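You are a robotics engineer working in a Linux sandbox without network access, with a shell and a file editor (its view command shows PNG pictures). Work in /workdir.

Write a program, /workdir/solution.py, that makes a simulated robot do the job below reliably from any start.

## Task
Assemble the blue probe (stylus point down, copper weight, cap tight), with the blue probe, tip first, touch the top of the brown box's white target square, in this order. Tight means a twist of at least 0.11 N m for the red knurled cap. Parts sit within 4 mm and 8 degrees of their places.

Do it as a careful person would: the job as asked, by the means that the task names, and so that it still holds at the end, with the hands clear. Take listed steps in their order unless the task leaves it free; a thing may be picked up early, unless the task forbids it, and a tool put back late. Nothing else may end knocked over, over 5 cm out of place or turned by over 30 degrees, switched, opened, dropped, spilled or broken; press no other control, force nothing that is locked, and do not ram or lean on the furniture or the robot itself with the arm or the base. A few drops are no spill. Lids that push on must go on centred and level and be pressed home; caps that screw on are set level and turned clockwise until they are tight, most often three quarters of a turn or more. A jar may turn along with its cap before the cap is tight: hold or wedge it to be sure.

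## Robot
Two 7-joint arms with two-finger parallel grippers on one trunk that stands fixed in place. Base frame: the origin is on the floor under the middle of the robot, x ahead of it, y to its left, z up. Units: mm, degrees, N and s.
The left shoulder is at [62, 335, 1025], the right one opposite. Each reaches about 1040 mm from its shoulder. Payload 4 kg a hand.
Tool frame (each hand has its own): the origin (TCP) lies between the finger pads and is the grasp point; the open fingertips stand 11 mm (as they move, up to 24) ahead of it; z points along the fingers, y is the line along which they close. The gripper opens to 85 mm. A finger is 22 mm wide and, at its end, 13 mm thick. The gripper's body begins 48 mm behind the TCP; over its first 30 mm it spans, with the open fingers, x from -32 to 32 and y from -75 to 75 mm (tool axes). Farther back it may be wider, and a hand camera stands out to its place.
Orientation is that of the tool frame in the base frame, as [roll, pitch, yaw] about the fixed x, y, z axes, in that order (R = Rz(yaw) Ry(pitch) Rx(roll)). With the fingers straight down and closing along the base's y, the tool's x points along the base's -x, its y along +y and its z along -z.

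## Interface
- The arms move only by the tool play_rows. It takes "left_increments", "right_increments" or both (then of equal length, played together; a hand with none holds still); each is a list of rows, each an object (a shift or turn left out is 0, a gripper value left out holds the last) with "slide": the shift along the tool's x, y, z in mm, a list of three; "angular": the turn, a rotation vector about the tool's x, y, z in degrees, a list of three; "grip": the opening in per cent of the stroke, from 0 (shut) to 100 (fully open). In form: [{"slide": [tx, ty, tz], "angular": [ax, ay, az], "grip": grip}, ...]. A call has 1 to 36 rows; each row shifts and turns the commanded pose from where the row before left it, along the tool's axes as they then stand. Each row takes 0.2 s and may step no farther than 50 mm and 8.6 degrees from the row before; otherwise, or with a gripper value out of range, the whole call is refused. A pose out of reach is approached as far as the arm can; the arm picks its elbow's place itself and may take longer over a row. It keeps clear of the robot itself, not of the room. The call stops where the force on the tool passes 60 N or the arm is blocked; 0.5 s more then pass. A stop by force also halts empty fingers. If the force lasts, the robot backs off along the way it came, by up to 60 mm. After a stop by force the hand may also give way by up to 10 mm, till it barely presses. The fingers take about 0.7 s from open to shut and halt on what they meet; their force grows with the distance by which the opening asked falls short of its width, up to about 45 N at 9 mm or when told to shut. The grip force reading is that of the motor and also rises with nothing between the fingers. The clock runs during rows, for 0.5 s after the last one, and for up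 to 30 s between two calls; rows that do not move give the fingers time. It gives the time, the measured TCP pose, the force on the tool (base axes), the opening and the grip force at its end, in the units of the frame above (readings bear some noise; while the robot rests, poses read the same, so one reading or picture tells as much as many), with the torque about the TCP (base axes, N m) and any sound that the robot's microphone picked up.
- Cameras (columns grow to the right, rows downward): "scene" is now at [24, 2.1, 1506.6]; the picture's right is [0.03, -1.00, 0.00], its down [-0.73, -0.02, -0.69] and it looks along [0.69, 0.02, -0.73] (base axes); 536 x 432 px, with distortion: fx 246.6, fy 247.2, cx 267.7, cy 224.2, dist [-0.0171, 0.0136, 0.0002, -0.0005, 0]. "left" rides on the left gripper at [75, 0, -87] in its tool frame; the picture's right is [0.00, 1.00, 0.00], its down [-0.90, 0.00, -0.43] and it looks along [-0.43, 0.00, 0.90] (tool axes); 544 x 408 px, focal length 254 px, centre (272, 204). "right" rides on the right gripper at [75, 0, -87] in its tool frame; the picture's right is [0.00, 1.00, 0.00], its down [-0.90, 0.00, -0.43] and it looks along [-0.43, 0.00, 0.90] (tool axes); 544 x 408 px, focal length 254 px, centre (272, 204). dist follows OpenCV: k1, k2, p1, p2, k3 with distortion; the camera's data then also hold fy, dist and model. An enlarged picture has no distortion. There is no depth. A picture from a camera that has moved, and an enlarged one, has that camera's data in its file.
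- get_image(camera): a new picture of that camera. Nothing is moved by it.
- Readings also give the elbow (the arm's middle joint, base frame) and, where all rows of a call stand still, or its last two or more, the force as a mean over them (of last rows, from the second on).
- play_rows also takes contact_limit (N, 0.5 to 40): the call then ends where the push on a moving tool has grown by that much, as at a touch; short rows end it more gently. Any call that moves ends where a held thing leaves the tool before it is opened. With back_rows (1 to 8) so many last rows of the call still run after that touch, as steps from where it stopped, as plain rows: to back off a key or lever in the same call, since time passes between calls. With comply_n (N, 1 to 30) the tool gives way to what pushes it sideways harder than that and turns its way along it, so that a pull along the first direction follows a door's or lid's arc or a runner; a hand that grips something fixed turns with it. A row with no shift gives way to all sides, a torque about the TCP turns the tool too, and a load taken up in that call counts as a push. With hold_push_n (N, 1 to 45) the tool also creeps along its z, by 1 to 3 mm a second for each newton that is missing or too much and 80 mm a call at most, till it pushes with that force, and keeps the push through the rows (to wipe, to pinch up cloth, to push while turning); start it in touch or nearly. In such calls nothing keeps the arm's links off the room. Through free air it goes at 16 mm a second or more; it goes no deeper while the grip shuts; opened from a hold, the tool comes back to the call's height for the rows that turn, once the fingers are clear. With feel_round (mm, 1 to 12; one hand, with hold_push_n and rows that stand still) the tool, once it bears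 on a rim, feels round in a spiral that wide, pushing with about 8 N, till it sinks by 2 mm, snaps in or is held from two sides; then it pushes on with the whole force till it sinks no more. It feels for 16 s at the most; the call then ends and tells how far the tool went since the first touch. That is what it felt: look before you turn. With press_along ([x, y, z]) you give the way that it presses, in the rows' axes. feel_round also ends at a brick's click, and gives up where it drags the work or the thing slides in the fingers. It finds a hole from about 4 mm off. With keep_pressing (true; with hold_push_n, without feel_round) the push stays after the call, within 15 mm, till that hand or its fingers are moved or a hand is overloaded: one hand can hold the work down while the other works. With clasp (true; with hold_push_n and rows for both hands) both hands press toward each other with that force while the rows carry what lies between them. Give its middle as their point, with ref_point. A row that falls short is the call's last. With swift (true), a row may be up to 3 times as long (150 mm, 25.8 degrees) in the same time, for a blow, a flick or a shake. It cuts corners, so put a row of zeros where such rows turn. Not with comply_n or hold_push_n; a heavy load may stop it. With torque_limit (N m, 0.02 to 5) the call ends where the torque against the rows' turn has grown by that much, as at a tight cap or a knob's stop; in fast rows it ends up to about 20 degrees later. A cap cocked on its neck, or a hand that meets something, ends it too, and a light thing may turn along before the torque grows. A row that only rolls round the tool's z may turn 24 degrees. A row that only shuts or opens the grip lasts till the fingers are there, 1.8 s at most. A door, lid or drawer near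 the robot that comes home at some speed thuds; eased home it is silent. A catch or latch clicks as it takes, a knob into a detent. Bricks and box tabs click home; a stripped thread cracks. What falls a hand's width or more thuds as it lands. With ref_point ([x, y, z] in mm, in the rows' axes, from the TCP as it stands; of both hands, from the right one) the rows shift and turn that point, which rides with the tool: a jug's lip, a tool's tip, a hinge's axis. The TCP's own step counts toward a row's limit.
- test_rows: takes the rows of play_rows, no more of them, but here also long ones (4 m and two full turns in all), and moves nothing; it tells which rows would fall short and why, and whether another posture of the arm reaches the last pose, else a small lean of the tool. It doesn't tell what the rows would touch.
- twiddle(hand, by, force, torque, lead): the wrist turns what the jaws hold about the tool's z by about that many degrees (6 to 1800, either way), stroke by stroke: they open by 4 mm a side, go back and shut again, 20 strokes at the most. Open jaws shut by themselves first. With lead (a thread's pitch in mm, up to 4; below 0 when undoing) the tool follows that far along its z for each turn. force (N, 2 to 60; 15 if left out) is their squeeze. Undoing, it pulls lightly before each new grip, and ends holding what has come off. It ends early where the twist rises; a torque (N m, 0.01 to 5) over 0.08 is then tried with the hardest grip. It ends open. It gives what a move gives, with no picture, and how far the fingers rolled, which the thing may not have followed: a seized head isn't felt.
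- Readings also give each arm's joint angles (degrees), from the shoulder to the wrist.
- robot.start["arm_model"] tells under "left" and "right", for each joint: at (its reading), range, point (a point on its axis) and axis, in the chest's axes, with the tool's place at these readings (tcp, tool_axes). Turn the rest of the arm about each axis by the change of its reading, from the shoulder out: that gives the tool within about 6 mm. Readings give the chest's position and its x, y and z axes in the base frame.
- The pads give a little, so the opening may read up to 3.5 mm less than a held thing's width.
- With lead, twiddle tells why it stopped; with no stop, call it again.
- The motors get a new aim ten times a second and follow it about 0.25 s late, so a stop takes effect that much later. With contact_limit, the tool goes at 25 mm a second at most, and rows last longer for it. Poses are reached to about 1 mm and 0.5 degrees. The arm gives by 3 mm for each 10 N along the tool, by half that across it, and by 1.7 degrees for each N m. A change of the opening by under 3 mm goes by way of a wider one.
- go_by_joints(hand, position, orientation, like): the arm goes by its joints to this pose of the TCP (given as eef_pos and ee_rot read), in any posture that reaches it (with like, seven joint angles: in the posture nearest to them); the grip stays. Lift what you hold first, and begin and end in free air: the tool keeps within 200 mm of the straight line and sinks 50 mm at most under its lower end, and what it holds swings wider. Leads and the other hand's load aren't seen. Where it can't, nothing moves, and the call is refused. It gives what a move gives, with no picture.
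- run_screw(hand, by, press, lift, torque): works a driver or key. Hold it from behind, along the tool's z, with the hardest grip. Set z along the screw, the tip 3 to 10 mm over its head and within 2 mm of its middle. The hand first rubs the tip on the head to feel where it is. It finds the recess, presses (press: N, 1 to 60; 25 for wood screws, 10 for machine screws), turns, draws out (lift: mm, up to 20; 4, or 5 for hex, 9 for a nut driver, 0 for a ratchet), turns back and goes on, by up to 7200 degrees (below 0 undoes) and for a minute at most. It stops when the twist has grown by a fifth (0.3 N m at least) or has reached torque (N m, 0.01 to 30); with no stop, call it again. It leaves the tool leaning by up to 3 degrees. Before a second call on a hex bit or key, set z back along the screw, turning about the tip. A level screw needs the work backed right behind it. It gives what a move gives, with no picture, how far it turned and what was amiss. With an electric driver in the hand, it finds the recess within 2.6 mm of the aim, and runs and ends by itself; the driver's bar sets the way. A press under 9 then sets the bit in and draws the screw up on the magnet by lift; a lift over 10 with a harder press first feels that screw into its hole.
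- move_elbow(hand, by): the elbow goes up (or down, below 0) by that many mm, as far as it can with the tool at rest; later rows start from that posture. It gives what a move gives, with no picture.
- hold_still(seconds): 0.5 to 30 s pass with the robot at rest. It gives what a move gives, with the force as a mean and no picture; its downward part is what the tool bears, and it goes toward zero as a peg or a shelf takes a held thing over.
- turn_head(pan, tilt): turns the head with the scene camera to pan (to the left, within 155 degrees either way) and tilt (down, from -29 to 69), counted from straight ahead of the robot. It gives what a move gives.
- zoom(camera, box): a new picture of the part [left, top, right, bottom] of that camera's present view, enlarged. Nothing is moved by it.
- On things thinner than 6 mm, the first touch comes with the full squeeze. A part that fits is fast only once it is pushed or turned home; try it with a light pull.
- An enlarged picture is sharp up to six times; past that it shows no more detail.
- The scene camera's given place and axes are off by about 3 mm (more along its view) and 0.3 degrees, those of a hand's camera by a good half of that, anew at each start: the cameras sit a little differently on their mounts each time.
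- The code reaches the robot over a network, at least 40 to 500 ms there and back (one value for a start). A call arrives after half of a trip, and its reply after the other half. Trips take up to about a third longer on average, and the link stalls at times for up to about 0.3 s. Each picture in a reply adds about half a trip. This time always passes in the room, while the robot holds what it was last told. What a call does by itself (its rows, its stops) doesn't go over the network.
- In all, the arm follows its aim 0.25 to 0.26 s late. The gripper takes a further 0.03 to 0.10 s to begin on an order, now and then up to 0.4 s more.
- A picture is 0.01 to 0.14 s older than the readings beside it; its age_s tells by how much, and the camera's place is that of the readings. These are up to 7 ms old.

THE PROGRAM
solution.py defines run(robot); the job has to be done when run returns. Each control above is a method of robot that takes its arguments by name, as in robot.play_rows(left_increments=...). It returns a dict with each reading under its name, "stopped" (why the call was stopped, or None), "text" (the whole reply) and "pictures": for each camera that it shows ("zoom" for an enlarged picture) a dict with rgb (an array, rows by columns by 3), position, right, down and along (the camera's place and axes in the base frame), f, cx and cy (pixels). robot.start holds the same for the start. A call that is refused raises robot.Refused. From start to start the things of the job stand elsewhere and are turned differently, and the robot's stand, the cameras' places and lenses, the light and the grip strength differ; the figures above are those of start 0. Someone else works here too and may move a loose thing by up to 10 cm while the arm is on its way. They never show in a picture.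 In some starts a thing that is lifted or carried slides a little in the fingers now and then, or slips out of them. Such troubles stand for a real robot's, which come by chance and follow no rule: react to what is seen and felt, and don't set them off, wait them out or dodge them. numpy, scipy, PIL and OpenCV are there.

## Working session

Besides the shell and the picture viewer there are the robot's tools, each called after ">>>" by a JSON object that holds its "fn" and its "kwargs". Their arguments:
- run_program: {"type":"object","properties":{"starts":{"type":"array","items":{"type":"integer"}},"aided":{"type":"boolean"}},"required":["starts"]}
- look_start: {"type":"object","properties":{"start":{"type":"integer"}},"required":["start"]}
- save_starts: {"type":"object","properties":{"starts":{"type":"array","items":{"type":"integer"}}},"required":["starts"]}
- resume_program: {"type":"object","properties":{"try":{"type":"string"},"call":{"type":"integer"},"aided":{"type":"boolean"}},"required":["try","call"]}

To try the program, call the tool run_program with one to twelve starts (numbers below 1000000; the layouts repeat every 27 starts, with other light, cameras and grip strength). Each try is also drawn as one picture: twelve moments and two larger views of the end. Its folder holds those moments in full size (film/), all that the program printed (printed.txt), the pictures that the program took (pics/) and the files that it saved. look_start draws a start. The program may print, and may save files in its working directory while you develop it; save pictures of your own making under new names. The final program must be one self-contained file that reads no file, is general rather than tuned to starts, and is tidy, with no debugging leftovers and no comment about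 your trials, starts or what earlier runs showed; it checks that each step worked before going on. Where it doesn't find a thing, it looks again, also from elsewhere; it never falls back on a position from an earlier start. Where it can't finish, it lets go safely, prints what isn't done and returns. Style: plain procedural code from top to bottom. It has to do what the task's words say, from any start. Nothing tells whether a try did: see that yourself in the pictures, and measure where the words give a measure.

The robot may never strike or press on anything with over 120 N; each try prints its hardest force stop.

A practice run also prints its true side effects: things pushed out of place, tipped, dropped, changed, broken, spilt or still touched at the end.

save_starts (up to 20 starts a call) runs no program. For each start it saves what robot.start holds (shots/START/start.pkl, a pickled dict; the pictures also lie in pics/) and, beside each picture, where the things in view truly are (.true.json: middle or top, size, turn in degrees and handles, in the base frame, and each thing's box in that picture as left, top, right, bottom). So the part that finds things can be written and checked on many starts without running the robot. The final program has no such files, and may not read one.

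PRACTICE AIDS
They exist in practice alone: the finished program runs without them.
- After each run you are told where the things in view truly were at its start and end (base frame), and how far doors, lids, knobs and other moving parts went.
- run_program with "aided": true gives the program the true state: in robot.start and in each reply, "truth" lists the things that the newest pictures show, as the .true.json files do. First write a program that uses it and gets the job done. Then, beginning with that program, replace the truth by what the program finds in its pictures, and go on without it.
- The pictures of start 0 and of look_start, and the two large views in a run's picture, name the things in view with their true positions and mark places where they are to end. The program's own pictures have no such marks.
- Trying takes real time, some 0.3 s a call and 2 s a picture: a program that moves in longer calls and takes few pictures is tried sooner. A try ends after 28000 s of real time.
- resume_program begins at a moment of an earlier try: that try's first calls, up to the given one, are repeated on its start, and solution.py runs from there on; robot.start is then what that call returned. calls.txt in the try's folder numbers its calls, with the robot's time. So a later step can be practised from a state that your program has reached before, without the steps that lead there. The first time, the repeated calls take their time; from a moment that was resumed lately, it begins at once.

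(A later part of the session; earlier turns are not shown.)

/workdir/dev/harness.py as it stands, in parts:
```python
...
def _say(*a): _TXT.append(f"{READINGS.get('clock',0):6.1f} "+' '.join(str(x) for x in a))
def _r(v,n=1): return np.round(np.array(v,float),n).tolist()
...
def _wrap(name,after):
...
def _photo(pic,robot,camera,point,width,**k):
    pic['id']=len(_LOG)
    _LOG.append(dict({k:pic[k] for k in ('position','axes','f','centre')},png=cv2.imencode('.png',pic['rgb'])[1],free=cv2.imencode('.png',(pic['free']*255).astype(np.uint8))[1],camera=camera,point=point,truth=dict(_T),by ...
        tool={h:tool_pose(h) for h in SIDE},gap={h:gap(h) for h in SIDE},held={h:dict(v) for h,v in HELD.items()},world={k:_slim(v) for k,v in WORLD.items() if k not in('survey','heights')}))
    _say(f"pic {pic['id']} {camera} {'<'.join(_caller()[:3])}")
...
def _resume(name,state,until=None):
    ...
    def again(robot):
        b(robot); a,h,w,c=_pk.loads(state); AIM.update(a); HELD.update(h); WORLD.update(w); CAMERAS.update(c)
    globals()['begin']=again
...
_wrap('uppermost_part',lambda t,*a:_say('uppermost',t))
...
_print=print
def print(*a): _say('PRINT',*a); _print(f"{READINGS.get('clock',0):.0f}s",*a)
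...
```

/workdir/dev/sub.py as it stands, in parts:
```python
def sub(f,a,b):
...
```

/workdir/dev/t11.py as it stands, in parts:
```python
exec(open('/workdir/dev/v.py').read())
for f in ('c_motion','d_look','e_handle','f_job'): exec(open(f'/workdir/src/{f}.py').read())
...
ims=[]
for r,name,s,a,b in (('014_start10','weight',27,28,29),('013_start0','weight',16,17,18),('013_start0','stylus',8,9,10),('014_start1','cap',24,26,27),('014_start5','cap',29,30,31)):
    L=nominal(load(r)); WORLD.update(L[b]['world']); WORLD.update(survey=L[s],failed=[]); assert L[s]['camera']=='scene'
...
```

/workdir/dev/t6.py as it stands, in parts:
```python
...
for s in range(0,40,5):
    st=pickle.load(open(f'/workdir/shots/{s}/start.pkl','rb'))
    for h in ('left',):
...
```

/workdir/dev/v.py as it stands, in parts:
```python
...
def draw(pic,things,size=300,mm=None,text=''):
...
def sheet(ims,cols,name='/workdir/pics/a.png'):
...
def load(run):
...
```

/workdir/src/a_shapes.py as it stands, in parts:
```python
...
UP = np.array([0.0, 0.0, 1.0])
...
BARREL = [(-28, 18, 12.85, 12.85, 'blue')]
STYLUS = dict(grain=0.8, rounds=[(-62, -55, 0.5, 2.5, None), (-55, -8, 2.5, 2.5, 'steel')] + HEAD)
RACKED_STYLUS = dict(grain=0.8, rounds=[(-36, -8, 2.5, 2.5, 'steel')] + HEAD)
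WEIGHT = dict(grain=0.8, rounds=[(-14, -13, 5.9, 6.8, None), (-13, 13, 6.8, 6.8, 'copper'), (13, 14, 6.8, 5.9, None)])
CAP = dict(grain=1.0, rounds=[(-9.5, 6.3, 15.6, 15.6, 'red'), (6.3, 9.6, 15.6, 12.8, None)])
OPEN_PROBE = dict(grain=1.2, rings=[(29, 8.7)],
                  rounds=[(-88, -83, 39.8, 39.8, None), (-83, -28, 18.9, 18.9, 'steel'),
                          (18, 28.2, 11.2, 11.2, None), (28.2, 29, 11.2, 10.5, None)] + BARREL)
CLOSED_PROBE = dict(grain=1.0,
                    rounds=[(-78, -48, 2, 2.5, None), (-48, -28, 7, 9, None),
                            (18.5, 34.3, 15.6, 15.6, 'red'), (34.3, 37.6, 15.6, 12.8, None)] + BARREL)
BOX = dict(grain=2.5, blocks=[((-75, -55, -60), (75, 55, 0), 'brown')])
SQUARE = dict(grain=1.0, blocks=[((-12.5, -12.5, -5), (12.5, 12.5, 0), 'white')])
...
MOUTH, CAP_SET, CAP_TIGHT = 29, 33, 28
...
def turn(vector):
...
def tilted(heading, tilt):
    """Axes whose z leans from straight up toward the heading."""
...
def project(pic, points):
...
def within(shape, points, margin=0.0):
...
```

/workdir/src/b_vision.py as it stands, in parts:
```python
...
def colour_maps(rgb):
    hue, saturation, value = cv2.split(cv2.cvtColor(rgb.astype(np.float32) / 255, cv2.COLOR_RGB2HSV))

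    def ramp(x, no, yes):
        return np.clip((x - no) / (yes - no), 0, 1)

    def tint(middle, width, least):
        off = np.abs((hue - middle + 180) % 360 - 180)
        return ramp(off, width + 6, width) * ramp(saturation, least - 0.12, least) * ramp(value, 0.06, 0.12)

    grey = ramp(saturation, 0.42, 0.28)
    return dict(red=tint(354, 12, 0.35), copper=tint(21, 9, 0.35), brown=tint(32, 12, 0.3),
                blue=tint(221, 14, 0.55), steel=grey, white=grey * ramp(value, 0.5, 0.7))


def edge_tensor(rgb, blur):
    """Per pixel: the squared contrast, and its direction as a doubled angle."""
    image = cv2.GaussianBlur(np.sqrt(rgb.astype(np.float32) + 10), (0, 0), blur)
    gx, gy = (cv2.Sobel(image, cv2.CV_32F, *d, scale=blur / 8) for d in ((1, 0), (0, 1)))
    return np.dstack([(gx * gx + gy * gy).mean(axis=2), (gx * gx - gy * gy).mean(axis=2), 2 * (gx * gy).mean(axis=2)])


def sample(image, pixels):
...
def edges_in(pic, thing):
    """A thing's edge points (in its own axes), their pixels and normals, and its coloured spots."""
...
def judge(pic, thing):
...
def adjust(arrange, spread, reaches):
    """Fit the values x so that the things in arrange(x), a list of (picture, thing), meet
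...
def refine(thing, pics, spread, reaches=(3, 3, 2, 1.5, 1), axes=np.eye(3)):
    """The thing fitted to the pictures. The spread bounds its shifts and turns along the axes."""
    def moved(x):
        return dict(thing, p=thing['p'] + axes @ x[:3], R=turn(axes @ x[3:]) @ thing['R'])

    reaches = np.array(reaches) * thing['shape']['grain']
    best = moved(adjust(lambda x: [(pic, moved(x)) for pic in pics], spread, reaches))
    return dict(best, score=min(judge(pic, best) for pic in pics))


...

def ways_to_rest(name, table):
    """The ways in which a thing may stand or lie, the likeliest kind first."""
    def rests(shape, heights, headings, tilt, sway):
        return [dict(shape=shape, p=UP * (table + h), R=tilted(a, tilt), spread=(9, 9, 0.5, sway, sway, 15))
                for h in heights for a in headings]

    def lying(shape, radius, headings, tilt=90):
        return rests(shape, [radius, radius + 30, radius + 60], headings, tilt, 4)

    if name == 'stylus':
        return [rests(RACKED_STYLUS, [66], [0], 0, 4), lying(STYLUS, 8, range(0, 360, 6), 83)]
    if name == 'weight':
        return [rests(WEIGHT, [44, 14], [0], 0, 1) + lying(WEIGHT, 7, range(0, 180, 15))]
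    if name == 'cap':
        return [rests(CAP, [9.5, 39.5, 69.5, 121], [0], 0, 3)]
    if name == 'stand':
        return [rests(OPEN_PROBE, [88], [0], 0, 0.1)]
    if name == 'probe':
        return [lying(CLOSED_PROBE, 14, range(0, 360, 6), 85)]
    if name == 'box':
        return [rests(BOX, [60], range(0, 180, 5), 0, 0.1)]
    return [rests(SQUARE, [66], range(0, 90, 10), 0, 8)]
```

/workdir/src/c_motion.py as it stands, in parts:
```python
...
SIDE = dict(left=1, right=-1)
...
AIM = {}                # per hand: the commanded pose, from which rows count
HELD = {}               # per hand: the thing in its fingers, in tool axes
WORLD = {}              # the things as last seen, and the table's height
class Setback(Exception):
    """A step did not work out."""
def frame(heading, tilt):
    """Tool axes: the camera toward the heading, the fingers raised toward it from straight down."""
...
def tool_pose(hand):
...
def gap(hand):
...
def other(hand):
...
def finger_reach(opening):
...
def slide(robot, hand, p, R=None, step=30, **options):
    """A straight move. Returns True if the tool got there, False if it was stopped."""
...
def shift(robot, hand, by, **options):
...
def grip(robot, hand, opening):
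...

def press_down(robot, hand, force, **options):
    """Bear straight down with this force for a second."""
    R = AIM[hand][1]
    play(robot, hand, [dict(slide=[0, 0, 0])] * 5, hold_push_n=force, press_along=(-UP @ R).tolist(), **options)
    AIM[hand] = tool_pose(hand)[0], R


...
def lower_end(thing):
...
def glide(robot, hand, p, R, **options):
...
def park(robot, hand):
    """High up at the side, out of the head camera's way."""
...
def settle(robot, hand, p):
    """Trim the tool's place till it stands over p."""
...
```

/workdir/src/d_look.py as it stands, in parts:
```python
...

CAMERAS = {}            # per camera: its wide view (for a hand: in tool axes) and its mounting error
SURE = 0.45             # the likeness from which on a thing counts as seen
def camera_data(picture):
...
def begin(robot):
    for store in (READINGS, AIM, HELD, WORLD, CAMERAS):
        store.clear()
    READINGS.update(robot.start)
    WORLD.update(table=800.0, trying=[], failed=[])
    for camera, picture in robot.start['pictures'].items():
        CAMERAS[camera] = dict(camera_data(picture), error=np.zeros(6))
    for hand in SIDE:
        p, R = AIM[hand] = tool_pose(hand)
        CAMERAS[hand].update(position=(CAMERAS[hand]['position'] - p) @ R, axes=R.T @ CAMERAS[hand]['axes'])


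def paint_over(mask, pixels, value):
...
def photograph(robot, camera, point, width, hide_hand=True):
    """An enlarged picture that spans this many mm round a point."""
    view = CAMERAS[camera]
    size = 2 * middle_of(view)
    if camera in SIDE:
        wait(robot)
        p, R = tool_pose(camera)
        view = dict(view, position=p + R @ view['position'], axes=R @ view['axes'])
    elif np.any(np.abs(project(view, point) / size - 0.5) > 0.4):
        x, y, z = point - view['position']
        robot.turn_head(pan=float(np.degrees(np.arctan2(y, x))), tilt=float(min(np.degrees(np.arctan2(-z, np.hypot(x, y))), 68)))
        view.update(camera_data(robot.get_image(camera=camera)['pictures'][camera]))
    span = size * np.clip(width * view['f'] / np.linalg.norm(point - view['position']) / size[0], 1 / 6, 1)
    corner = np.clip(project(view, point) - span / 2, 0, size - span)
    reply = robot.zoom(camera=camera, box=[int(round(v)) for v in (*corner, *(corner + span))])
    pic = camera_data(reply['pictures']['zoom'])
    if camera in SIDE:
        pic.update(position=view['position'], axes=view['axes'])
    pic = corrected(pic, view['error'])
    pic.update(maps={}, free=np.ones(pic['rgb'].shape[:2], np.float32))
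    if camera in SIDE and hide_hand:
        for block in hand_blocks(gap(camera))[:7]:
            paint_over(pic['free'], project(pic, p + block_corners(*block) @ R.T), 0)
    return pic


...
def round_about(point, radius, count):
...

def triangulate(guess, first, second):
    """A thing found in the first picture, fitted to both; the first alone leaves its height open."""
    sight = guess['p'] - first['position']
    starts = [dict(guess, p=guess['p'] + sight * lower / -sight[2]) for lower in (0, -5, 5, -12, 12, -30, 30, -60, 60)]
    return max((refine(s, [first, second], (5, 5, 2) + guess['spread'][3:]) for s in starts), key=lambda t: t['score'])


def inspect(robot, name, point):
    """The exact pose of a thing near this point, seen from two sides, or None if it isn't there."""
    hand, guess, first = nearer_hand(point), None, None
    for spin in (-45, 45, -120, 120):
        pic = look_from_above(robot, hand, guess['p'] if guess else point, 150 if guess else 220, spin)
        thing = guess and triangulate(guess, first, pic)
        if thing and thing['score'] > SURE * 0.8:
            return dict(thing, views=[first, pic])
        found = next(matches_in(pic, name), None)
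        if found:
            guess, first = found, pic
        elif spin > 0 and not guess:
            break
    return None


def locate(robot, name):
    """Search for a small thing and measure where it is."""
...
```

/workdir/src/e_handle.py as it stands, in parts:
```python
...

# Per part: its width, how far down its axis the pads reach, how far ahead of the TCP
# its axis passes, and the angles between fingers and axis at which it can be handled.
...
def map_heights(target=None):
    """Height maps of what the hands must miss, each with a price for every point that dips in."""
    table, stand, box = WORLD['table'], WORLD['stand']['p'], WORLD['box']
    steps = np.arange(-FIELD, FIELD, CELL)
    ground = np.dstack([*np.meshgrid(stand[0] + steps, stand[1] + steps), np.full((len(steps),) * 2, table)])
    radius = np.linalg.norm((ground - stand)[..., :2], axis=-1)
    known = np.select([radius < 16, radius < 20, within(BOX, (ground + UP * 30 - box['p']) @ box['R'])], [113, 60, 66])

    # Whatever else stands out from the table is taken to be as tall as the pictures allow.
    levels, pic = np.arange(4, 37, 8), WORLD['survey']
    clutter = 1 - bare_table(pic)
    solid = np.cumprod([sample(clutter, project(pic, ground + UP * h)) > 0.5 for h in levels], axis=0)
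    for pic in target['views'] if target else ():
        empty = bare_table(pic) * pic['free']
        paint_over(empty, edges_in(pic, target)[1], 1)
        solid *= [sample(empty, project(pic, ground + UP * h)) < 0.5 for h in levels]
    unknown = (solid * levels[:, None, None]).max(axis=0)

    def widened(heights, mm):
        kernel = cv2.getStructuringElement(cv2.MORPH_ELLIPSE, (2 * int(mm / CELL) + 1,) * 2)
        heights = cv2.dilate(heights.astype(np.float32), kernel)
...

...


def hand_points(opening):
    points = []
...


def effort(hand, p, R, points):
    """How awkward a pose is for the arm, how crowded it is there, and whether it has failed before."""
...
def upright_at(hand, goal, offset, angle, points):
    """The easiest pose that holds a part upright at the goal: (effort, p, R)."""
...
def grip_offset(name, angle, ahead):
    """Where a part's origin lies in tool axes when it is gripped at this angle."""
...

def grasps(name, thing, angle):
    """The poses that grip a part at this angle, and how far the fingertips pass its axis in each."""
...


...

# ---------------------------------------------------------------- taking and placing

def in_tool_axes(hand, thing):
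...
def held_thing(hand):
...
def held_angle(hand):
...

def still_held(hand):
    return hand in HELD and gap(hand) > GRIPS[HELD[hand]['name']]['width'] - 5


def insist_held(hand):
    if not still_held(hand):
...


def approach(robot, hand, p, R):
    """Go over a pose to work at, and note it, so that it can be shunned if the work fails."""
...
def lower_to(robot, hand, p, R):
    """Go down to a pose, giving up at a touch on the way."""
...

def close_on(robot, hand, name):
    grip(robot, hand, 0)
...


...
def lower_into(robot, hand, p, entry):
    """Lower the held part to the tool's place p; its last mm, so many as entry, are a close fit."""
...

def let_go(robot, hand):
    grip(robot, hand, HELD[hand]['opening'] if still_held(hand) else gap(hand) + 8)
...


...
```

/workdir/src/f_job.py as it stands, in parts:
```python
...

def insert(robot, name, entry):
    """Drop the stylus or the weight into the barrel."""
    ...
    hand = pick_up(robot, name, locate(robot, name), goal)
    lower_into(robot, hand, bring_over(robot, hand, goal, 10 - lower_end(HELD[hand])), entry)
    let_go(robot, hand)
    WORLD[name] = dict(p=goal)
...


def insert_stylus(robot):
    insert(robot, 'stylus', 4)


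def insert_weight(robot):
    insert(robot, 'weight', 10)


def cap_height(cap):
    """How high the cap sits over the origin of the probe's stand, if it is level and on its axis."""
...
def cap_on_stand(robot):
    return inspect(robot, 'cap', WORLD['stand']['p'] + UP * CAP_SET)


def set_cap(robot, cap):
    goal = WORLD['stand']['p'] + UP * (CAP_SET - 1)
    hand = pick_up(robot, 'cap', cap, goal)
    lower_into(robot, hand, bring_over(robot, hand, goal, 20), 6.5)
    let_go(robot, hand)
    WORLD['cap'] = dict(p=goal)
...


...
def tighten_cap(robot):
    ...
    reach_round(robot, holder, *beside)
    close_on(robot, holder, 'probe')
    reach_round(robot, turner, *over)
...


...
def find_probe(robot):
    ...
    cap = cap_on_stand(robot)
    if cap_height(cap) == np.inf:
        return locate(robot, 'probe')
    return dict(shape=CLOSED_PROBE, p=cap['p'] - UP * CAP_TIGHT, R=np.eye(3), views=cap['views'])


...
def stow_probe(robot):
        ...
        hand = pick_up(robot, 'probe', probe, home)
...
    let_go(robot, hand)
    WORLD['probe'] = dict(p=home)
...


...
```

>>> {"fn": "resume_program", "kwargs": {"try": "015_start2", "call": 153}}

```text
start 2: the program ran to its end; ended at 359 s after 56 calls; force stops 0; side effects: tp cap is still touched; picture: runs/017_start2/film.png
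truly, at the start (base frame, mm): steel stylus middle [342.0, 331.0, 839.0], turned -73.0 degrees; copper weight middle [358.0, 280.0, 844.0], turned -73.0 degrees; red knurled cap middle [501.0, 245.0, 809.0], turned 49.0 degrees; blue probe middle [368.0, 424.0, 879.0], turned -45.0 degrees; white target square middle [366.0, 555.0, 862.0], turned 98.0 degrees; green target square middle [269.0, 582.0, 862.0], turned -40.0 degrees; blue target square middle [327.0, 603.0, 862.0], turned -33.0 degrees; brown test box middle [316.0, 578.0, 830.0], turned -32.0 degrees; grey stylus rack middle [350.0, 305.0, 818.0], turned -73.0 degrees; green test triangle middle [559.0, 470.0, 807.0], turned 65.0 degrees; brass test cylinder middle [580.0, 551.0, 820.0], turned 45.0 degrees
truly, at the end (base frame, mm): red knurled cap middle [368.0, 423.0, 921.0], turned 79.0 degrees; blue probe middle [368.0, 423.0, 879.0], turned -33.0 degrees; white target square middle [366.0, 555.0, 862.0], turned 98.0 degrees; grey stylus rack middle [350.0, 305.0, 818.0], turned -73.0 degrees; brown test box middle [316.0, 578.0, 830.0], turned -32.0 degrees; blue target square middle [327.0, 603.0, 862.0], turned -33.0 degrees; green target square middle [269.0, 582.0, 862.0], turned -40.0 degrees; green test triangle middle [559.0, 470.0, 807.0], turned 65.0 degrees; brass test cylinder middle [580.0, 551.0, 820.0], turned 45.0 degrees; aluminium gauge cube middle [658.0, 530.0, 815.0], turned 33.0 degrees; red test square middle [718.0, 357.0, 809.0], turned 53.0 degrees; grey sample tray middle [725.0, 406.0, 810.0], turned 45.0 degrees; blue test disc middle [732.0, 456.0, 810.0], turned 45.0 degrees
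[3.3 0.2] 942.5 [-0.3, 1.0, 0.0]
[0.2 3.5] 942.6 [-0.6, 0.5, 0.8]
[-2.8 -0.4] 942.6 [0.5, -1.0, 0.8]
[ 0.7 -3.7] 942.6 [-0.1, 0.1, -0.1]
[2.9 0.1] 942.6 [-0.3, -0.1, 1.0]
[0.3 2.2] 942.6 [-0.5, 1.1, 1.0]
[-1.9 -0.7] 941.9 [0.5, 0.1, 0.3]
[ 0.4 -1.6] 941.6 [-0.2, 0.1, 0.5]
[3.  0.4] 942.5 [-0.4, 0.1, -0.4]
feel 2.5 [ 5.100e+00 -2.000e-01  9.423e+02] 17.3 ['the left tool went since the first touch: [2.1, -0.8, -0.1]']
[3.1 0.4] 942.3 [-0.7, -0.4, -0.1]
feel 4 [  1.2   3.  943.2] 17.3 ['the left tool went since the first touch: [-2.0, 2.3, 0.9]']
[ 1.7 -0.4] 941.5 [-0.5, -0.6, -0.1]
[0.2 2.2] 942.5 [0.2, 0.5, 0.3]
[-1.3 -0.5] 942.9 [0.1, -0.9, 0.0]
[ 0.3 -1.3] 935.6 [0.2, 0.7, 0.3]
```

```bash
cd /workdir && cat > dev/t12.py <<'E'
exec(open('/workdir/dev/v.py').read())
np.set_printoptions(precision=2,suppress=True,linewidth=160)
def cast(rgb,q=25):
    v=cv2.blur(rgb,(5,5)).reshape(-1,3).astype(float); m=v.max(1); d=v[m<=np.percentile(m,q)].mean(0); return d/d.mean(),d.mean()
C={c:[] for c in('scene','left','right')}
for s in range(40):
    st=pickle.load(open(f'/workdir/shots/{s}/start.pkl','rb'))
    for c in C: C[c].append(np.r_[cast(st['pictures'][c]['rgb'])])
for c in C: a=np.array(C[c]); print(c,'mean',a.mean(0),'sd',a.std(0),'min',a.min(0),'max',a.max(0))
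for r,s in (('015_start13',13),('015_start2',2),('015_start22',22),('013_start0',0)):
    L=load(r); st=pickle.load(open(f'/workdir/shots/{s}/start.pkl','rb'))
    for i in (0,2,5):
        e=L[i]; t=max(e['fits'],key=lambda t:t['score']); sp=edges_in(e,t)[3]
        def hs(k):
            px=sample(e['rgb'],project(e,t['p']+sp[k]@t['R'].T)[None])[0]; h=cv2.cvtColor(px[None].astype(np.float32)/255,cv2.COLOR_RGB2HSV)[0]
            return f"{k} rgb {np.median(px,0)} hue {np.percentile(h[:,0],[25,75]).round()} sat {np.percentile(h[:,1],[25,50,75])}"
        print(r,e['camera'],'start',cast(st['pictures'][e['camera']]['rgb'])[0],'here',cast(e['rgb'])[0],hs('blue'),hs('steel')[:26])
E
python dev/t12.py
```

```text
scene mean [ 1.01  1.02  0.97 60.04] sd [0.04 0.01 0.03 7.2 ] min [ 0.87  1.    0.89 48.51] max [ 1.1   1.05  1.08 80.39]
left mean [ 1.    1.03  0.97 38.06] sd [0.03 0.01 0.03 5.86] min [ 0.93  1.01  0.91 28.62] max [ 1.06  1.05  1.02 61.  ]
right mean [ 1.    1.03  0.96 36.74] sd [0.04 0.01 0.04 5.08] min [ 0.94  1.01  0.85 27.63] max [ 1.13  1.05  1.04 45.76]
015_start13 scene start [1.03 1.03 0.94] here [0.98 1.05 0.97] blue rgb [ 38.   63.5 103. ] hue [217. 218.] sat [0.58 0.61 0.67] steel rgb [153. 157. 146.]
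015_start13 left start [1.02 1.04 0.94] here [0.98 1.03 0.99] blue rgb [ 77.  90. 120.] hue [216. 220.] sat [0.2  0.42 0.46] steel rgb [182. 186. 181.]
015_start13 right start [1.13 1.02 0.85] here [1.12 1.01 0.87] blue rgb [55. 60. 70.] hue [221. 234.] sat [0.14 0.2  0.29] steel rgb [174. 160. 143.]
015_start2 scene start [1.   1.01 0.99] here [0.94 1.02 1.03] blue rgb [25. 45. 84.] hue [219. 220.] sat [0.66 0.71 0.74] steel rgb [138.5 143.  145
015_start2 left start [0.97 1.02 1.01] here [0.96 1.02 1.02] blue rgb [108. 122. 159.] hue [175. 222.] sat [0.03 0.16 0.69] steel rgb [128.  171.5 226
015_start2 right start [0.98 1.02 1.  ] here [0.95 1.02 1.03] blue rgb [42. 57. 88.] hue [218. 221.] sat [0.49 0.54 0.61] steel rgb [169. 178. 180.]
015_start22 scene start [1.06 1.02 0.92] here [1.   1.04 0.96] blue rgb [28. 45. 77.] hue [217. 224.] sat [0.55 0.66 0.7 ] steel rgb [148.5 148.  138
015_start22 left start [0.99 1.04 0.97] here [0.96 1.04 1.01] blue rgb [ 57.  75. 108.] hue [215. 219.] sat [0.36 0.47 0.54] steel rgb [228. 238. 230.]
015_start22 right start [0.98 1.04 0.98] here [0.93 1.04 1.04] blue rgb [ 56.   73.  111.5] hue [216. 222.] sat [0.46 0.54 0.58] steel rgb [169.5 179.5 177
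013_start0 scene start [1.02 1.01 0.97] here [0.95 1.03 1.02] blue rgb [26. 44. 77.] hue [218. 220.] sat [0.64 0.66 0.75] steel rgb [131. 134. 131.]
013_start0 left start [1.02 1.02 0.96] here [0.96 1.02 1.02] blue rgb [37. 45. 69.] hue [220. 222.] sat [0.36 0.49 0.53] steel rgb [123. 126. 125.]
013_start0 right start [1.04 1.03 0.94] here [0.99 1.02 0.99] blue rgb [50. 63. 81.] hue [217. 221.] sat [0.31 0.35 0.45] steel rgb [157. 160. 155.]
```

```bash
cd /workdir && cat > dev/t13.py <<'E'
exec(open('/workdir/dev/v.py').read())
S=dict(grain=1.0,rounds=[(-78,-71,0.5,2.5,None),(-71,-48,2.5,2.5,None),(-48,-46,6.5,8.3,None),(-46,-28,8.3,8.3,None),(18.5,34.3,15.6,15.6,'red'),(34.3,37.6,15.6,12.8,None)]+BARREL)
ims=[]
for r in ('015_start5','015_start2'):
    L=load(r); E=[e for e in L if 'locate' in e['by'] and 'stow_probe' in e['by'] and e['camera']!='scene'][:2]
    t=max(E[1]['fits'],key=lambda t:t['score']); t=refine(dict(t,shape=S),E,(3,3,1,2,2,2)); print(r,t['score'],t['p'],E[1]['truth']['blue probe'])
    ims+=[draw(e,[t],size=520) for e in E]
sheet(ims[:3],3)
E
python dev/t13.py
```

```text
015_start5 0.6080420194595032 [565.05961313 169.35920398 814.26377062] {'name': 'blue probe', 'centre': [560.0, 176.0, 814.0], 'size': [26.0, 26.0, 78.0], 'yaw': 38.0, 'tilt': 86, 'foot_top_z': [795.0, 832.0]}
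015_start2 0.6716595188581921 [377.10950061 426.54348443 872.27400559] {'name': 'blue probe', 'centre': [369.0, 423.0, 873.0], 'size': [26.0, 26.0, 78.0], 'yaw': -69.0, 'tilt': 90, 'foot_top_z': [857.0, 888.0]}
```

View /workdir/pics/a.png

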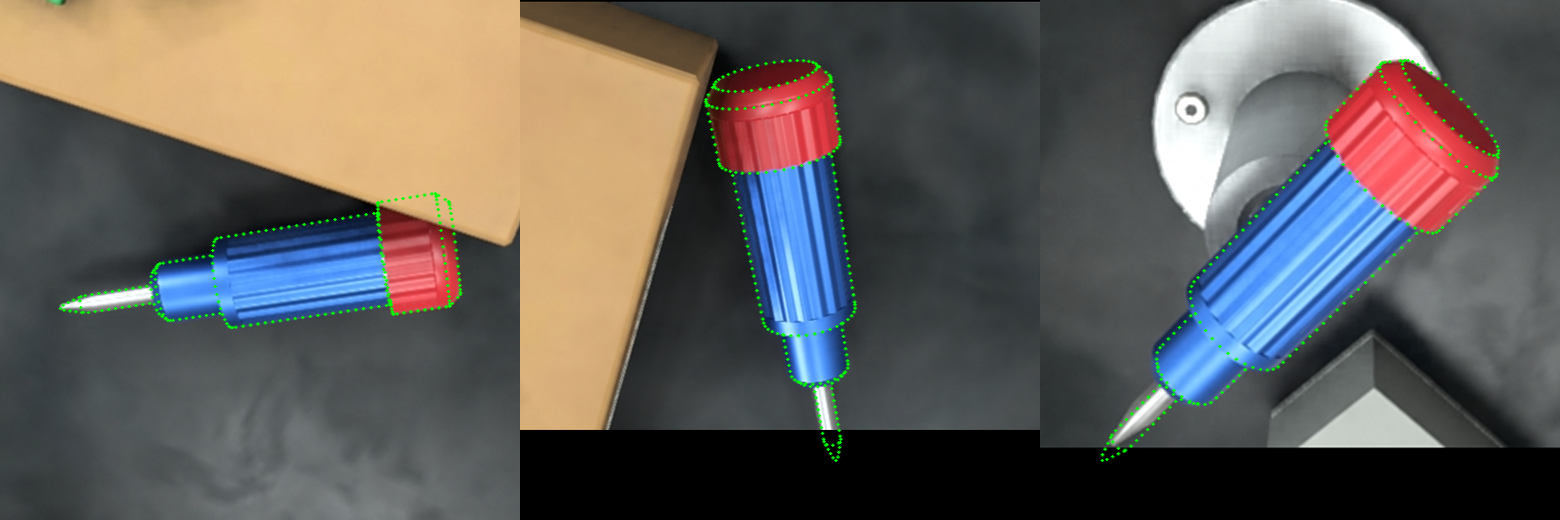

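```bash
cd /workdir && python - <<'E'
exec(open('/workdir/dev/sub.py').read())
sub('a_shapes.py',"rounds=[(-78, -48, 2, 2.5, None), (-48, -28, 7, 9, None),\n","rounds=[(-78, -71, 0.5, 2.5, None), (-71, -48, 2.5, 2.5, None),\n                            (-48, -46, 6.5, 8.3, None), (-46, -28, 8.3, 8.3, None),\n")
sub('a_shapes.py',"CAP = dict(grain=1.0, rounds=","CAP = dict(grain=1.0, rings=[(-9.5, 11.6)], rounds=")
sub('b_vision.py',"blue=tint(221, 14, 0.55)","blue=tint(221, 14, 0.3)")
sub('b_vision.py','''def edge_tensor(''','''def white_balance(rgb):
    """Gains that make the darkest quarter of a picture, the black table and the shadows, grey."""
    pixels = cv2.blur(rgb, (5, 5)).reshape(-1, 3).astype(float)
    dark = pixels[pixels.max(axis=1) <= np.percentile(pixels.max(axis=1), 25)].mean(axis=0)
    return np.clip(dark.mean() / dark * [1, 1.02, 0.98], 0.8, 1.25)


def edge_tensor(''')
sub('b_vision.py','''    best = moved(adjust(lambda x: [(pic, moved(x)) for pic in pics], spread, reaches))
    return dict(best, score=min(judge(pic, best) for pic in pics))''','''    x = adjust(lambda x: [(pic, moved(x)) for pic in pics], spread, reaches)
    return dict(moved(x), score=min(judge(pic, moved(x)) for pic in pics), surprise=np.sum((x / spread) ** 2))''')
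s=open('src/b_vision.py').read()
s=s[:s.index("def ways_to_rest")]+'''def ways_to_rest(name, table):
    """The ways in which a thing may stand or lie, in groups, the likeliest group first."""
    def rests(shape, heights, headings, tilt, sway, give=0.5):
        return [dict(shape=shape, p=UP * (table + h), R=tilted(a, tilt), spread=(9, 9, give, sway, sway, 15))
                for h in heights for a in headings]

    def levels(height):
        return [height, height + 30, height + 60]       # on the table, the rack or the box

    if name == 'stylus':
        return [rests(RACKED_STYLUS, [66], [0], 0, 4), rests(STYLUS, levels(7.5), range(0, 360, 6), 83, 4)]
    if name == 'weight':
        return [rests(WEIGHT, levels(14), [0], 0, 1) + rests(WEIGHT, levels(6.8), range(0, 180, 15), 90, 2)]
    if name == 'cap':
        return [rests(CAP, levels(9.5), [0], 0, 1) + rests(CAP, [120], [0], 0, 3, 3)
                + rests(CAP, levels(9.5), [0], 180, 1) + rests(CAP, [15.6], range(0, 360, 15), 90, 2)]
    if name == 'stand':
        return [rests(OPEN_PROBE, [88], [0], 0, 0.1)]
    if name == 'probe':
        return [rests(CLOSED_PROBE, levels(14.3), range(0, 360, 6), 86, 4)]
    if name == 'box':
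        return [rests(BOX, [60], range(0, 180, 5), 0, 0.1)]
    return [rests(SQUARE, [66], range(0, 90, 10), 0, 8, 2)]
'''
open('src/b_vision.py','w').write(s)

sub('d_look.py',"dict(camera_data(picture), error=np.zeros(6))","dict(camera_data(picture), error=np.zeros(6), gains=white_balance(picture['rgb']))")
sub('d_look.py',"    pic.update(maps={}, free=np.ones(pic['rgb'].shape[:2], np.float32))","    pic.update(rgb=np.clip(pic['rgb'] * view['gains'], 0, 255).astype(np.uint8),\n               free=np.ones(pic['rgb'].shape[:2], np.float32), maps={})")
sub('d_look.py',"# per camera: its wide view (for a hand: in tool axes) and its mounting error","# per camera: its wide view (for a hand: in tool axes), mounting error and gains")
s=open('src/d_look.py').read()
a=s.index("def triangulate("); b=s.index("def inspect(")
s=s[:a]+'''def triangulate(guess, first, second):
    """A thing found in the first picture, fitted to both; the first alone leaves its height open."""
    def fit(rise, give):
        sight = guess['p'] - first['position']
        return refine(dict(guess, p=guess['p'] + sight * rise / sight[2]), [first, second], (5, 5, give) + guess['spread'][3:])

    thing = max((fit(rise, 2) for rise in (0, -5, 5, -12, 12, -30, 30, -60, 60)), key=lambda t: t['score'])
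    rise = thing['p'][2] - guess['p'][2]
    level = 30 * round(rise / 30)
    return fit(level, 0.2) if abs(rise - level) < 4 and guess['spread'][2] < 1 else thing


'''+s[b:]
open('src/d_look.py','w').write(s)

s=open('src/e_handle.py').read()
def cut(s,a,b,new):
    i=s.index(a); j=s.index(b,i); return s[:i]+new+s[j:]
s=cut(s,"# Per part:","def hand_points",'''# Per part: its width, how far down its axis the pads reach, how far ahead of the TCP its axis
# passes, the angles between fingers and axis at which it can be fitted, and the length of its fit.
GRIPS = dict(stylus=dict(shape=STYLUS, width=14, down_to=-3, ahead=17.5, angles=range(20, 101, 10), entry=11),
             weight=dict(shape=WEIGHT, width=14, down_to=-2, ahead=17.5, angles=range(20, 101, 10), entry=11),
             cap=dict(shape=CAP, width=31, down_to=-5, ahead=12, angles=range(0, 101, 10), entry=6.5),
             probe=dict(shape=CLOSED_PROBE, width=26, down_to=-9, ahead=12, angles=[85], entry=19))
CELL, FIELD = 2.0, 500  # the height maps' mesh, and how far they reach round the stand


def dark_table(pic):
    rgb = cv2.blur(pic['rgb'], (3, 3)).astype(np.float32)
    brightness = rgb.max(axis=2)
    dark = (brightness < 1.9 * np.percentile(brightness, 20)) & (rgb.min(axis=2) > 0.55 * brightness - 5)
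    return cv2.morphologyEx(dark.astype(np.float32), cv2.MORPH_CLOSE, np.ones((5, 5)))


def uncluttered(pic):
    """The pixels that show the dark table, or the brown floor and box."""
    brown = cv2.blur(colour_maps(pic['rgb'])['brown'], (9, 9)) > 0.3
    return np.maximum(dark_table(pic), cv2.morphologyEx(brown.astype(np.float32), cv2.MORPH_OPEN, np.ones((45, 45))))


def map_heights(target=None):
    """Height maps of what the hands must miss, each with a price for every point that dips in."""
    table, stand, box = WORLD['table'], WORLD['stand']['p'], WORLD['box']
    steps = np.arange(-FIELD, FIELD, CELL)
    ground = np.dstack([*np.meshgrid(stand[0] + steps, stand[1] + steps), np.full((len(steps),) * 2, table)])
    radius = np.linalg.norm((ground - stand)[..., :2], axis=-1)
    known = np.select([radius < 16, radius < 20, within(BOX, (ground + UP * 30 - box['p']) @ box['R'])],
                      [60 if WORLD.get('stand_empty') else 113, 60, 66])

    # Whatever else stands out from the table is taken to be as tall as the pictures allow.
    levels, pic = np.arange(4, 37, 8), WORLD['survey']
    room = cv2.distanceTransform((sample(dark_table(pic), project(pic, ground)) > 0.5).astype(np.uint8), cv2.DIST_L2, 3)
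    WORLD['room'] = list(zip(ground[::12, ::12].reshape(-1, 3), room[::12, ::12].ravel() * CELL))
    clutter = 1 - uncluttered(pic)
    solid = np.cumprod([sample(clutter, project(pic, ground + UP * h)) > 0.5 for h in levels], axis=0)
    for pic in target['views'] if target else ():
        empty = uncluttered(pic) * pic['free']
        paint_over(empty, edges_in(pic, target)[1], 1)
        solid *= [sample(empty, project(pic, ground + UP * h)) < 0.5 for h in levels]
    unknown = (solid * levels[:, None, None]).max(axis=0)

    def widened(heights, mm):
        kernel = cv2.getStructuringElement(cv2.MORPH_ELLIPSE, (2 * int(mm / CELL) + 1,) * 2)
        heights = cv2.dilate(heights.astype(np.float32), kernel)
        return table + heights + mm * (heights > 0)

    WORLD['heights'] = [(widened(known, 4), 3.0), (widened(known, 14), 0.02),
                        (widened(unknown, 2), 0.5), (widened(unknown, 6), 0.05)]


''')
s=cut(s,"def grasps(","# ---------------------------------------------------------------- taking",'''def openings(width):
    """The usual and a narrow opening for a part, with the hand's points and a price for each."""
    return [(width + spare, hand_points(width + spare), price) for spare, price in ((18, 0), (8, 2))]


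def bite_above(radius, R):
    """How far the fingertips may pass a lying part's axis and stay above what it rests on."""
    room = radius - 1.5 - 7 * abs(R[2, 0]) - (radius + 18) * abs(R[2, 1])
    return (room - 4) / -R[2, 2] + 4


def grasps(name, thing, angle):
    """The poses that grip a part at this angle, and how far the fingertips pass its axis in each."""
    width, axis = GRIPS[name]['width'], thing['R'][:, 2]
    upright = abs(axis[2]) > 0.95
    for x, y, z in [UP] if upright else [axis, -axis] if name == 'weight' else [axis]:
        for spin in range(0, 360, 10):
            R = tilted(np.degrees(np.arctan2(y, x)), np.degrees(np.arccos(z))) @ frame(spin, angle)
            if upright or R[2, 2] < -0.6:
                bite = min(finger_reach(width) - GRIPS[name]['ahead'], np.inf if upright else bite_above(width / 2, R))
                yield thing['p'] - R @ grip_offset(name, angle, finger_reach(width) - bite), R, bite


def plan_grasp(name, thing, goal, angles):
    """The easiest way to take a part such that it can go upright to the goal, if there is one:
    (the effort of the taking alone, hand, p, R, opening)."""
    options, choices = [], openings(GRIPS[name]['width'])
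    for hand in SIDE:
        for angle in angles:
            later = upright_at(hand, goal, grip_offset(name, angle, GRIPS[name]['ahead']), angle, choices[0][1])[0]
            for p, R, bite in grasps(name, thing, angle):
                for opening, points, price in choices:
                    now = price + effort(hand, p, R, points) + max(5.5 - bite, 0) ** 3
                    options.append((now + later + (angle / 45) ** 2, now, hand, p, R, opening))
    return min(options, key=lambda option: option[0], default=[np.inf] * 2)[1:]


def plan_shift(name, thing):
    """The easiest way to take a lying part at all, across it anywhere or by its ends; as plan_grasp."""
    radius, axis = GRIPS[name]['width'] / 2, thing['R'][:, 2]
    heading = np.degrees(np.arctan2(axis[1], axis[0]))
    holds = [(thing['p'] + axis * along, heading, 2 * radius) for along in dict(weight=(-10, 0, 10), probe=(-24, -12, 0)).get(name, [0])]
    if name in ('weight', 'cap'):
        holds += [(thing['p'] + np.cross(axis, UP) * aside, heading + 90, -2 * lower_end(thing)) for aside in (-6, 0, 6)]
    options = []
    for middle, heading, width in holds:
        for opening, points, price in openings(width):
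            for R in (frame(heading + flip, tilt) for flip in (0, 180) for tilt in range(-30, 51, 10)):
                p = middle - R[:, 2] * (finger_reach(width) - min(bite_above(radius, R), 10))
                options += [(price + effort(hand, p, R, points), hand, p, R, opening) for hand in SIDE]
    return min(options, key=lambda option: option[0])


''')
s=cut(s,"def still_held(","def insist_held",'''def still_held(hand):
    return hand in HELD and gap(hand) > HELD[hand]['width'] - 4


''')
s=cut(s,"def close_on(","def let_go(",'''def close_on(robot, hand, name, opening):
    grip(robot, hand, 0)
    if not opening - 23 < gap(hand) < opening - 4:
        raise Setback(f'the fingers did not close on the {name}')


def take(robot, name, thing, hand, p, R, opening):
    """Grip a part at the planned pose, after a last look at it, and lift it."""
    park(robot, other(hand))
    approach(robot, hand, p, R)
    grip(robot, hand, max(opening, 32))
    lower_to(robot, hand, p + UP * 30, R)
    now = refine(thing, [photograph(robot, hand, thing['p'], 110)], (2, 2, 0.3, 1, 1, 2))
    if now['score'] < SURE * 0.7 or np.linalg.norm(now['p'] - thing['p']) > 4:
        raise Setback(f'the {name} is no longer where it was')
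    if opening < 32:
        grip(robot, hand, opening)
    p = p + now['p'] - thing['p']
    lower_to(robot, hand, p, R)
    settle(robot, hand, p)
    close_on(robot, hand, name, opening)

    # The closing fingers centre the part and square it to their pads.
    held = in_tool_axes(hand, now)
    x, y, z = held['R'][:, 2] * (np.sign(held['R'][0, 2]) if name == 'weight' else 1)
    axes = held['R'] if abs(y) > 0.7 else turn([0, np.degrees(np.arctan2(x, z)), 0])
    HELD[hand] = dict(name=name, shape=GRIPS[name]['shape'], p=held['p'] * [1, 0, 1], R=axes,
                      width=gap(hand), opening=opening, came_from=(now['p'], R @ axes))
    glide(robot, hand, AIM[hand][0] + UP * (20 - lower_end(HELD[hand]) / 2), R, step=8)


def lay_down(robot, hand, R):
    """Lay the held part on its side where the table has room, with the tool turned to R."""
    points, here = hand_points(HELD[hand]['opening']), AIM[hand][0]
    options = []
    for place, room in WORLD['room']:
        if room > 25:
            p = place + UP * HELD[hand]['width'] / 2 - R @ HELD[hand]['p']
            options.append((effort(hand, p + UP * 3, R, points) + max(70 - room, 0) / 4 + np.linalg.norm(p - here) / 100, p))
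    if not options:
        raise Setback('there is no room on the table')
    p = min(options, key=lambda option: option[0])[1]
    approach(robot, hand, p, R)
    lower_to(robot, hand, p + UP * 15, R)
    slide(robot, hand, p - UP * 3, step=2, contact_limit=3)
    WORLD[HELD[hand]['name']] = dict(p=p)
    let_go(robot, hand)


def pick_up(robot, name, thing, goal):
    """Take a part that has been located and is to go to the goal. Returns the hand that holds it.
    If it rests so that it can't be taken for that, it is only laid down better for the next try."""
    map_heights(thing)
    axis = thing['R'][:, 2]
    capsized, lying = name == 'cap' and axis[2] < -0.95, abs(axis[2]) <= 0.95
    cost, *grasp = plan_grasp(name, thing, goal, [50] if capsized else GRIPS[name]['angles'])
    shift_cost, *shift_grasp = plan_shift(name, thing) if lying else [np.inf]
    if min(cost, shift_cost) > 100:
        raise Setback(f'no hand can get at the {name}')
    awkward = shift_cost + 8 < cost
    hand, p, R, opening = shift_grasp if awkward else grasp
    take(robot, name, thing, hand, p, R, opening)
    if capsized or awkward:
        lay_down(robot, hand, R @ turn([0, -85 * capsized, 0]))
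        raise Setback(f'the {name} had to be laid down for a new grip')
    return hand


def check_grip(robot, hand):
    """Make sure that the part is still in the fingers, and measure how it sits: it may have sunk or swung."""
    pic = photograph(robot, hand, held_thing(hand)['p'], 4.5 * HELD[hand]['width'], hide_hand=False)
    insist_held(hand)
    thing, R = held_thing(hand), tool_pose(hand)[1]
    level = np.column_stack([np.cross(R[:, 1], UP), R[:, 1], UP])
    fits = []
    for sunk, swung in [(s, a) for s in (0, 4, 8, 12) for a in (0, -12, 12)]:
        start = dict(thing, p=thing['p'] - UP * sunk, R=turn(R[:, 1] * swung) @ thing['R'])
        fit = refine(start, [pic], (0.8, 0.5, 2 if sunk else 0.5, 0.5, 3, 0.5), (2, 2, 1.5, 1, 1), axes=level)
        fits.append(dict(fit, merit=fit['score'] - 0.02 * fit['surprise'] - 0.05 * sunk ** 0.4 - 0.008 * abs(swung)))
    best = max(fits, key=lambda fit: fit['merit'])
    if best['score'] > SURE * 0.5:
        HELD[hand] = in_tool_axes(hand, best)


def pose_for(hand, place, axes):
    """The tool's pose that brings the held part to this place, with these axes."""
    R = axes @ HELD[hand]['R'].T
    return place - R @ HELD[hand]['p'], R


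def carry_to(robot, hand, place, axes, hover):
    """Carry the held part till it hangs this far above a place. Returns the tool's place for it."""
    p, R = pose_for(hand, place, axes)
    approach(robot, hand, p, R)
    glide(robot, hand, p + UP * hover, R, step=10)
    check_grip(robot, hand)
    p, R = pose_for(hand, place, axes)
    glide(robot, hand, p + UP * hover, R, step=10)
    return p


def bring_over(robot, hand, goal, hover):
    """Carry the held part upright over the goal, from the side that suits the arm best."""
    rise(robot, hand)
    check_grip(robot, hand)
    R = upright_at(hand, goal, HELD[hand]['p'], held_angle(hand), hand_points(HELD[hand]['opening']))[2]
    return carry_to(robot, hand, goal, R @ turn([0, 180 - held_angle(hand), 0]), hover)


def fit_into(robot, hand, goal):
    """Lower the held part to the goal; where it bears on a rim, try the places round about.
    Returns False, with the part on the rim above the goal, if it goes in nowhere."""
    name = HELD[hand]['name']
    entry = GRIPS[name]['entry']
    p = bring_over(robot, hand, goal, max(8 - lower_end(HELD[hand]) - 28 * (name == 'probe'), 20))
    for place in [p] + round_about(p, 1.7, 6) + round_about(p, 3.2, 12) + [p]:
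        slide(robot, hand, place + UP * (entry + 3), step=5, contact_limit=4)
        insist_held(hand)
        if tool_pose(hand)[0][2] > p[2] + entry + 9:
            raise Setback(f'the {name} was stopped above its place')
        settle(robot, hand, place)
        shift(robot, hand, UP * (p[2] - 2 - AIM[hand][0][2]), step=1.5, contact_limit=4)
        insist_held(hand)
        if tool_pose(hand)[0][2] < p[2] + entry / 2:
            return True
    return False


''')
open('src/e_handle.py','w').write(s)

sub('f_job.py','''    lower_into(robot, hand, bring_over(robot, hand, goal, 10 - lower_end(HELD[hand])), entry)
''','''    if not fit_into(robot, hand, goal):
        raise Setback(f'the {name} does not go into the barrel')
''')
sub('f_job.py',"def insert(robot, name, entry):","def insert(robot, name):")
sub('f_job.py',"'stylus', 4)","'stylus')"); sub('f_job.py',"'weight', 10)","'weight')")
sub('f_job.py',"UP * (CAP_SET - 1)\n","UP * CAP_SET\n")
sub('f_job.py',"    lower_into(robot, hand, bring_over(robot, hand, goal, 20), 6.5)\n","    fit_into(robot, hand, goal)\n")
sub('f_job.py',"    lower_into(robot, hand, bring_over(robot, hand, home, 60), 20)\n","    if not fit_into(robot, hand, home):\n        raise Setback('the probe does not go into its stand')\n")
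sub('f_job.py',"close_on(robot, holder, 'probe')","close_on(robot, holder, 'probe', 44)")
sub('f_job.py','''    if cap_height(cap) == np.inf:
        return locate(robot, 'probe')''','''    WORLD['stand_empty'] = cap_height(cap) == np.inf
    if WORLD['stand_empty']:
        return locate(robot, 'probe')''')
sub('c_motion.py','''def press_down(robot, hand, force, **options):''','''def press_down(robot, hand, force):''')
sub('c_motion.py',"press_along=(-UP @ R).tolist(), **options)","press_along=(-UP @ R).tolist())")
H='/workdir/dev/harness.py'
sub(H,"_wrap('plan_grasp',lambda t,*a:_say('plan',t[0],_r(t[1]),'z',_r(t[2][:,2],2),'x',_r(t[2][:,0],2),t[3]))","for _n in ('plan_grasp','plan_shift'): _wrap(_n,lambda t,*a,_n=_n:_say(_n,_r(t[0]),*((t[1],_r(t[2]),'z',_r(t[3][:,2],2),'x',_r(t[3][:,0],2),t[4]) if len(t)>1 else ())))")
s=open(H).read().replace("not in('survey','heights')","not in('survey','heights','room')")
s=s.replace("CAMERAS.update(c)","[CAMERAS[k].update(v) for k,v in c.items()]")
open(H,'w').write(s)
E
./build.sh; awk '/STEP touch/{f=1} f' runs/015_start22/log.txt | grep -A7 'pic .*check_tip' | head -9| sed 's/, /,/g' | cut -c1-210; grep STEP runs/015_start22/log.txt
```

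```text
1358 solution.py
 553.6 pic 46 right check_tip_over<touch_square<attempt
 557.3    #257 play r [733.7,146.6,935.5] [178.0,-85.0,52.0] F[0.0,0.0,1.4] gap 25.6 j[25,61,-2,87,28,-55,-12] ["stopped in row 13 (right hand): the force on the tool changed by as much as was asked; the comman
 559.0    #258 play r [733.7,146.7,935.3] [178.0,-85.0,52.0] F[0.4,-0.2,2.7] gap 25.6 j[25,61,-2,87,28,-56,-12] 
 560.2 pic 47 right check_tip_over<touch_square<attempt
 560.2 === STEP stow_probe after call 260
 562.8    #261 play r [735.0,146.3,1031.7] [178.0,-85.0,52.0] F[0.0,-0.3,-1.7] gap 25.6 j[24,50,-3,87,32,-46,-17] 
 564.0 pic 48 right check_grip<bring_over<stow_probe
 564.0 grip [-2.6,0.0,12.8] 85.3 true_inhand[-2.5,-0.2,12.8] probe p[743.2,155.9,1028.0] tilt 0.2 score 0.71 ERR[0.2,-0.1,-0.0] truetilt 0
 564.0    #264 test right ok
   0.0 === STEP calibrate after call 0
  63.5 === STEP insert_stylus after call 30
 148.5 === STEP insert_weight after call 81
 236.7 === STEP close_probe after call 130
 478.1 === STEP touch_square after call 210
 560.2 === STEP stow_probe after call 260
```

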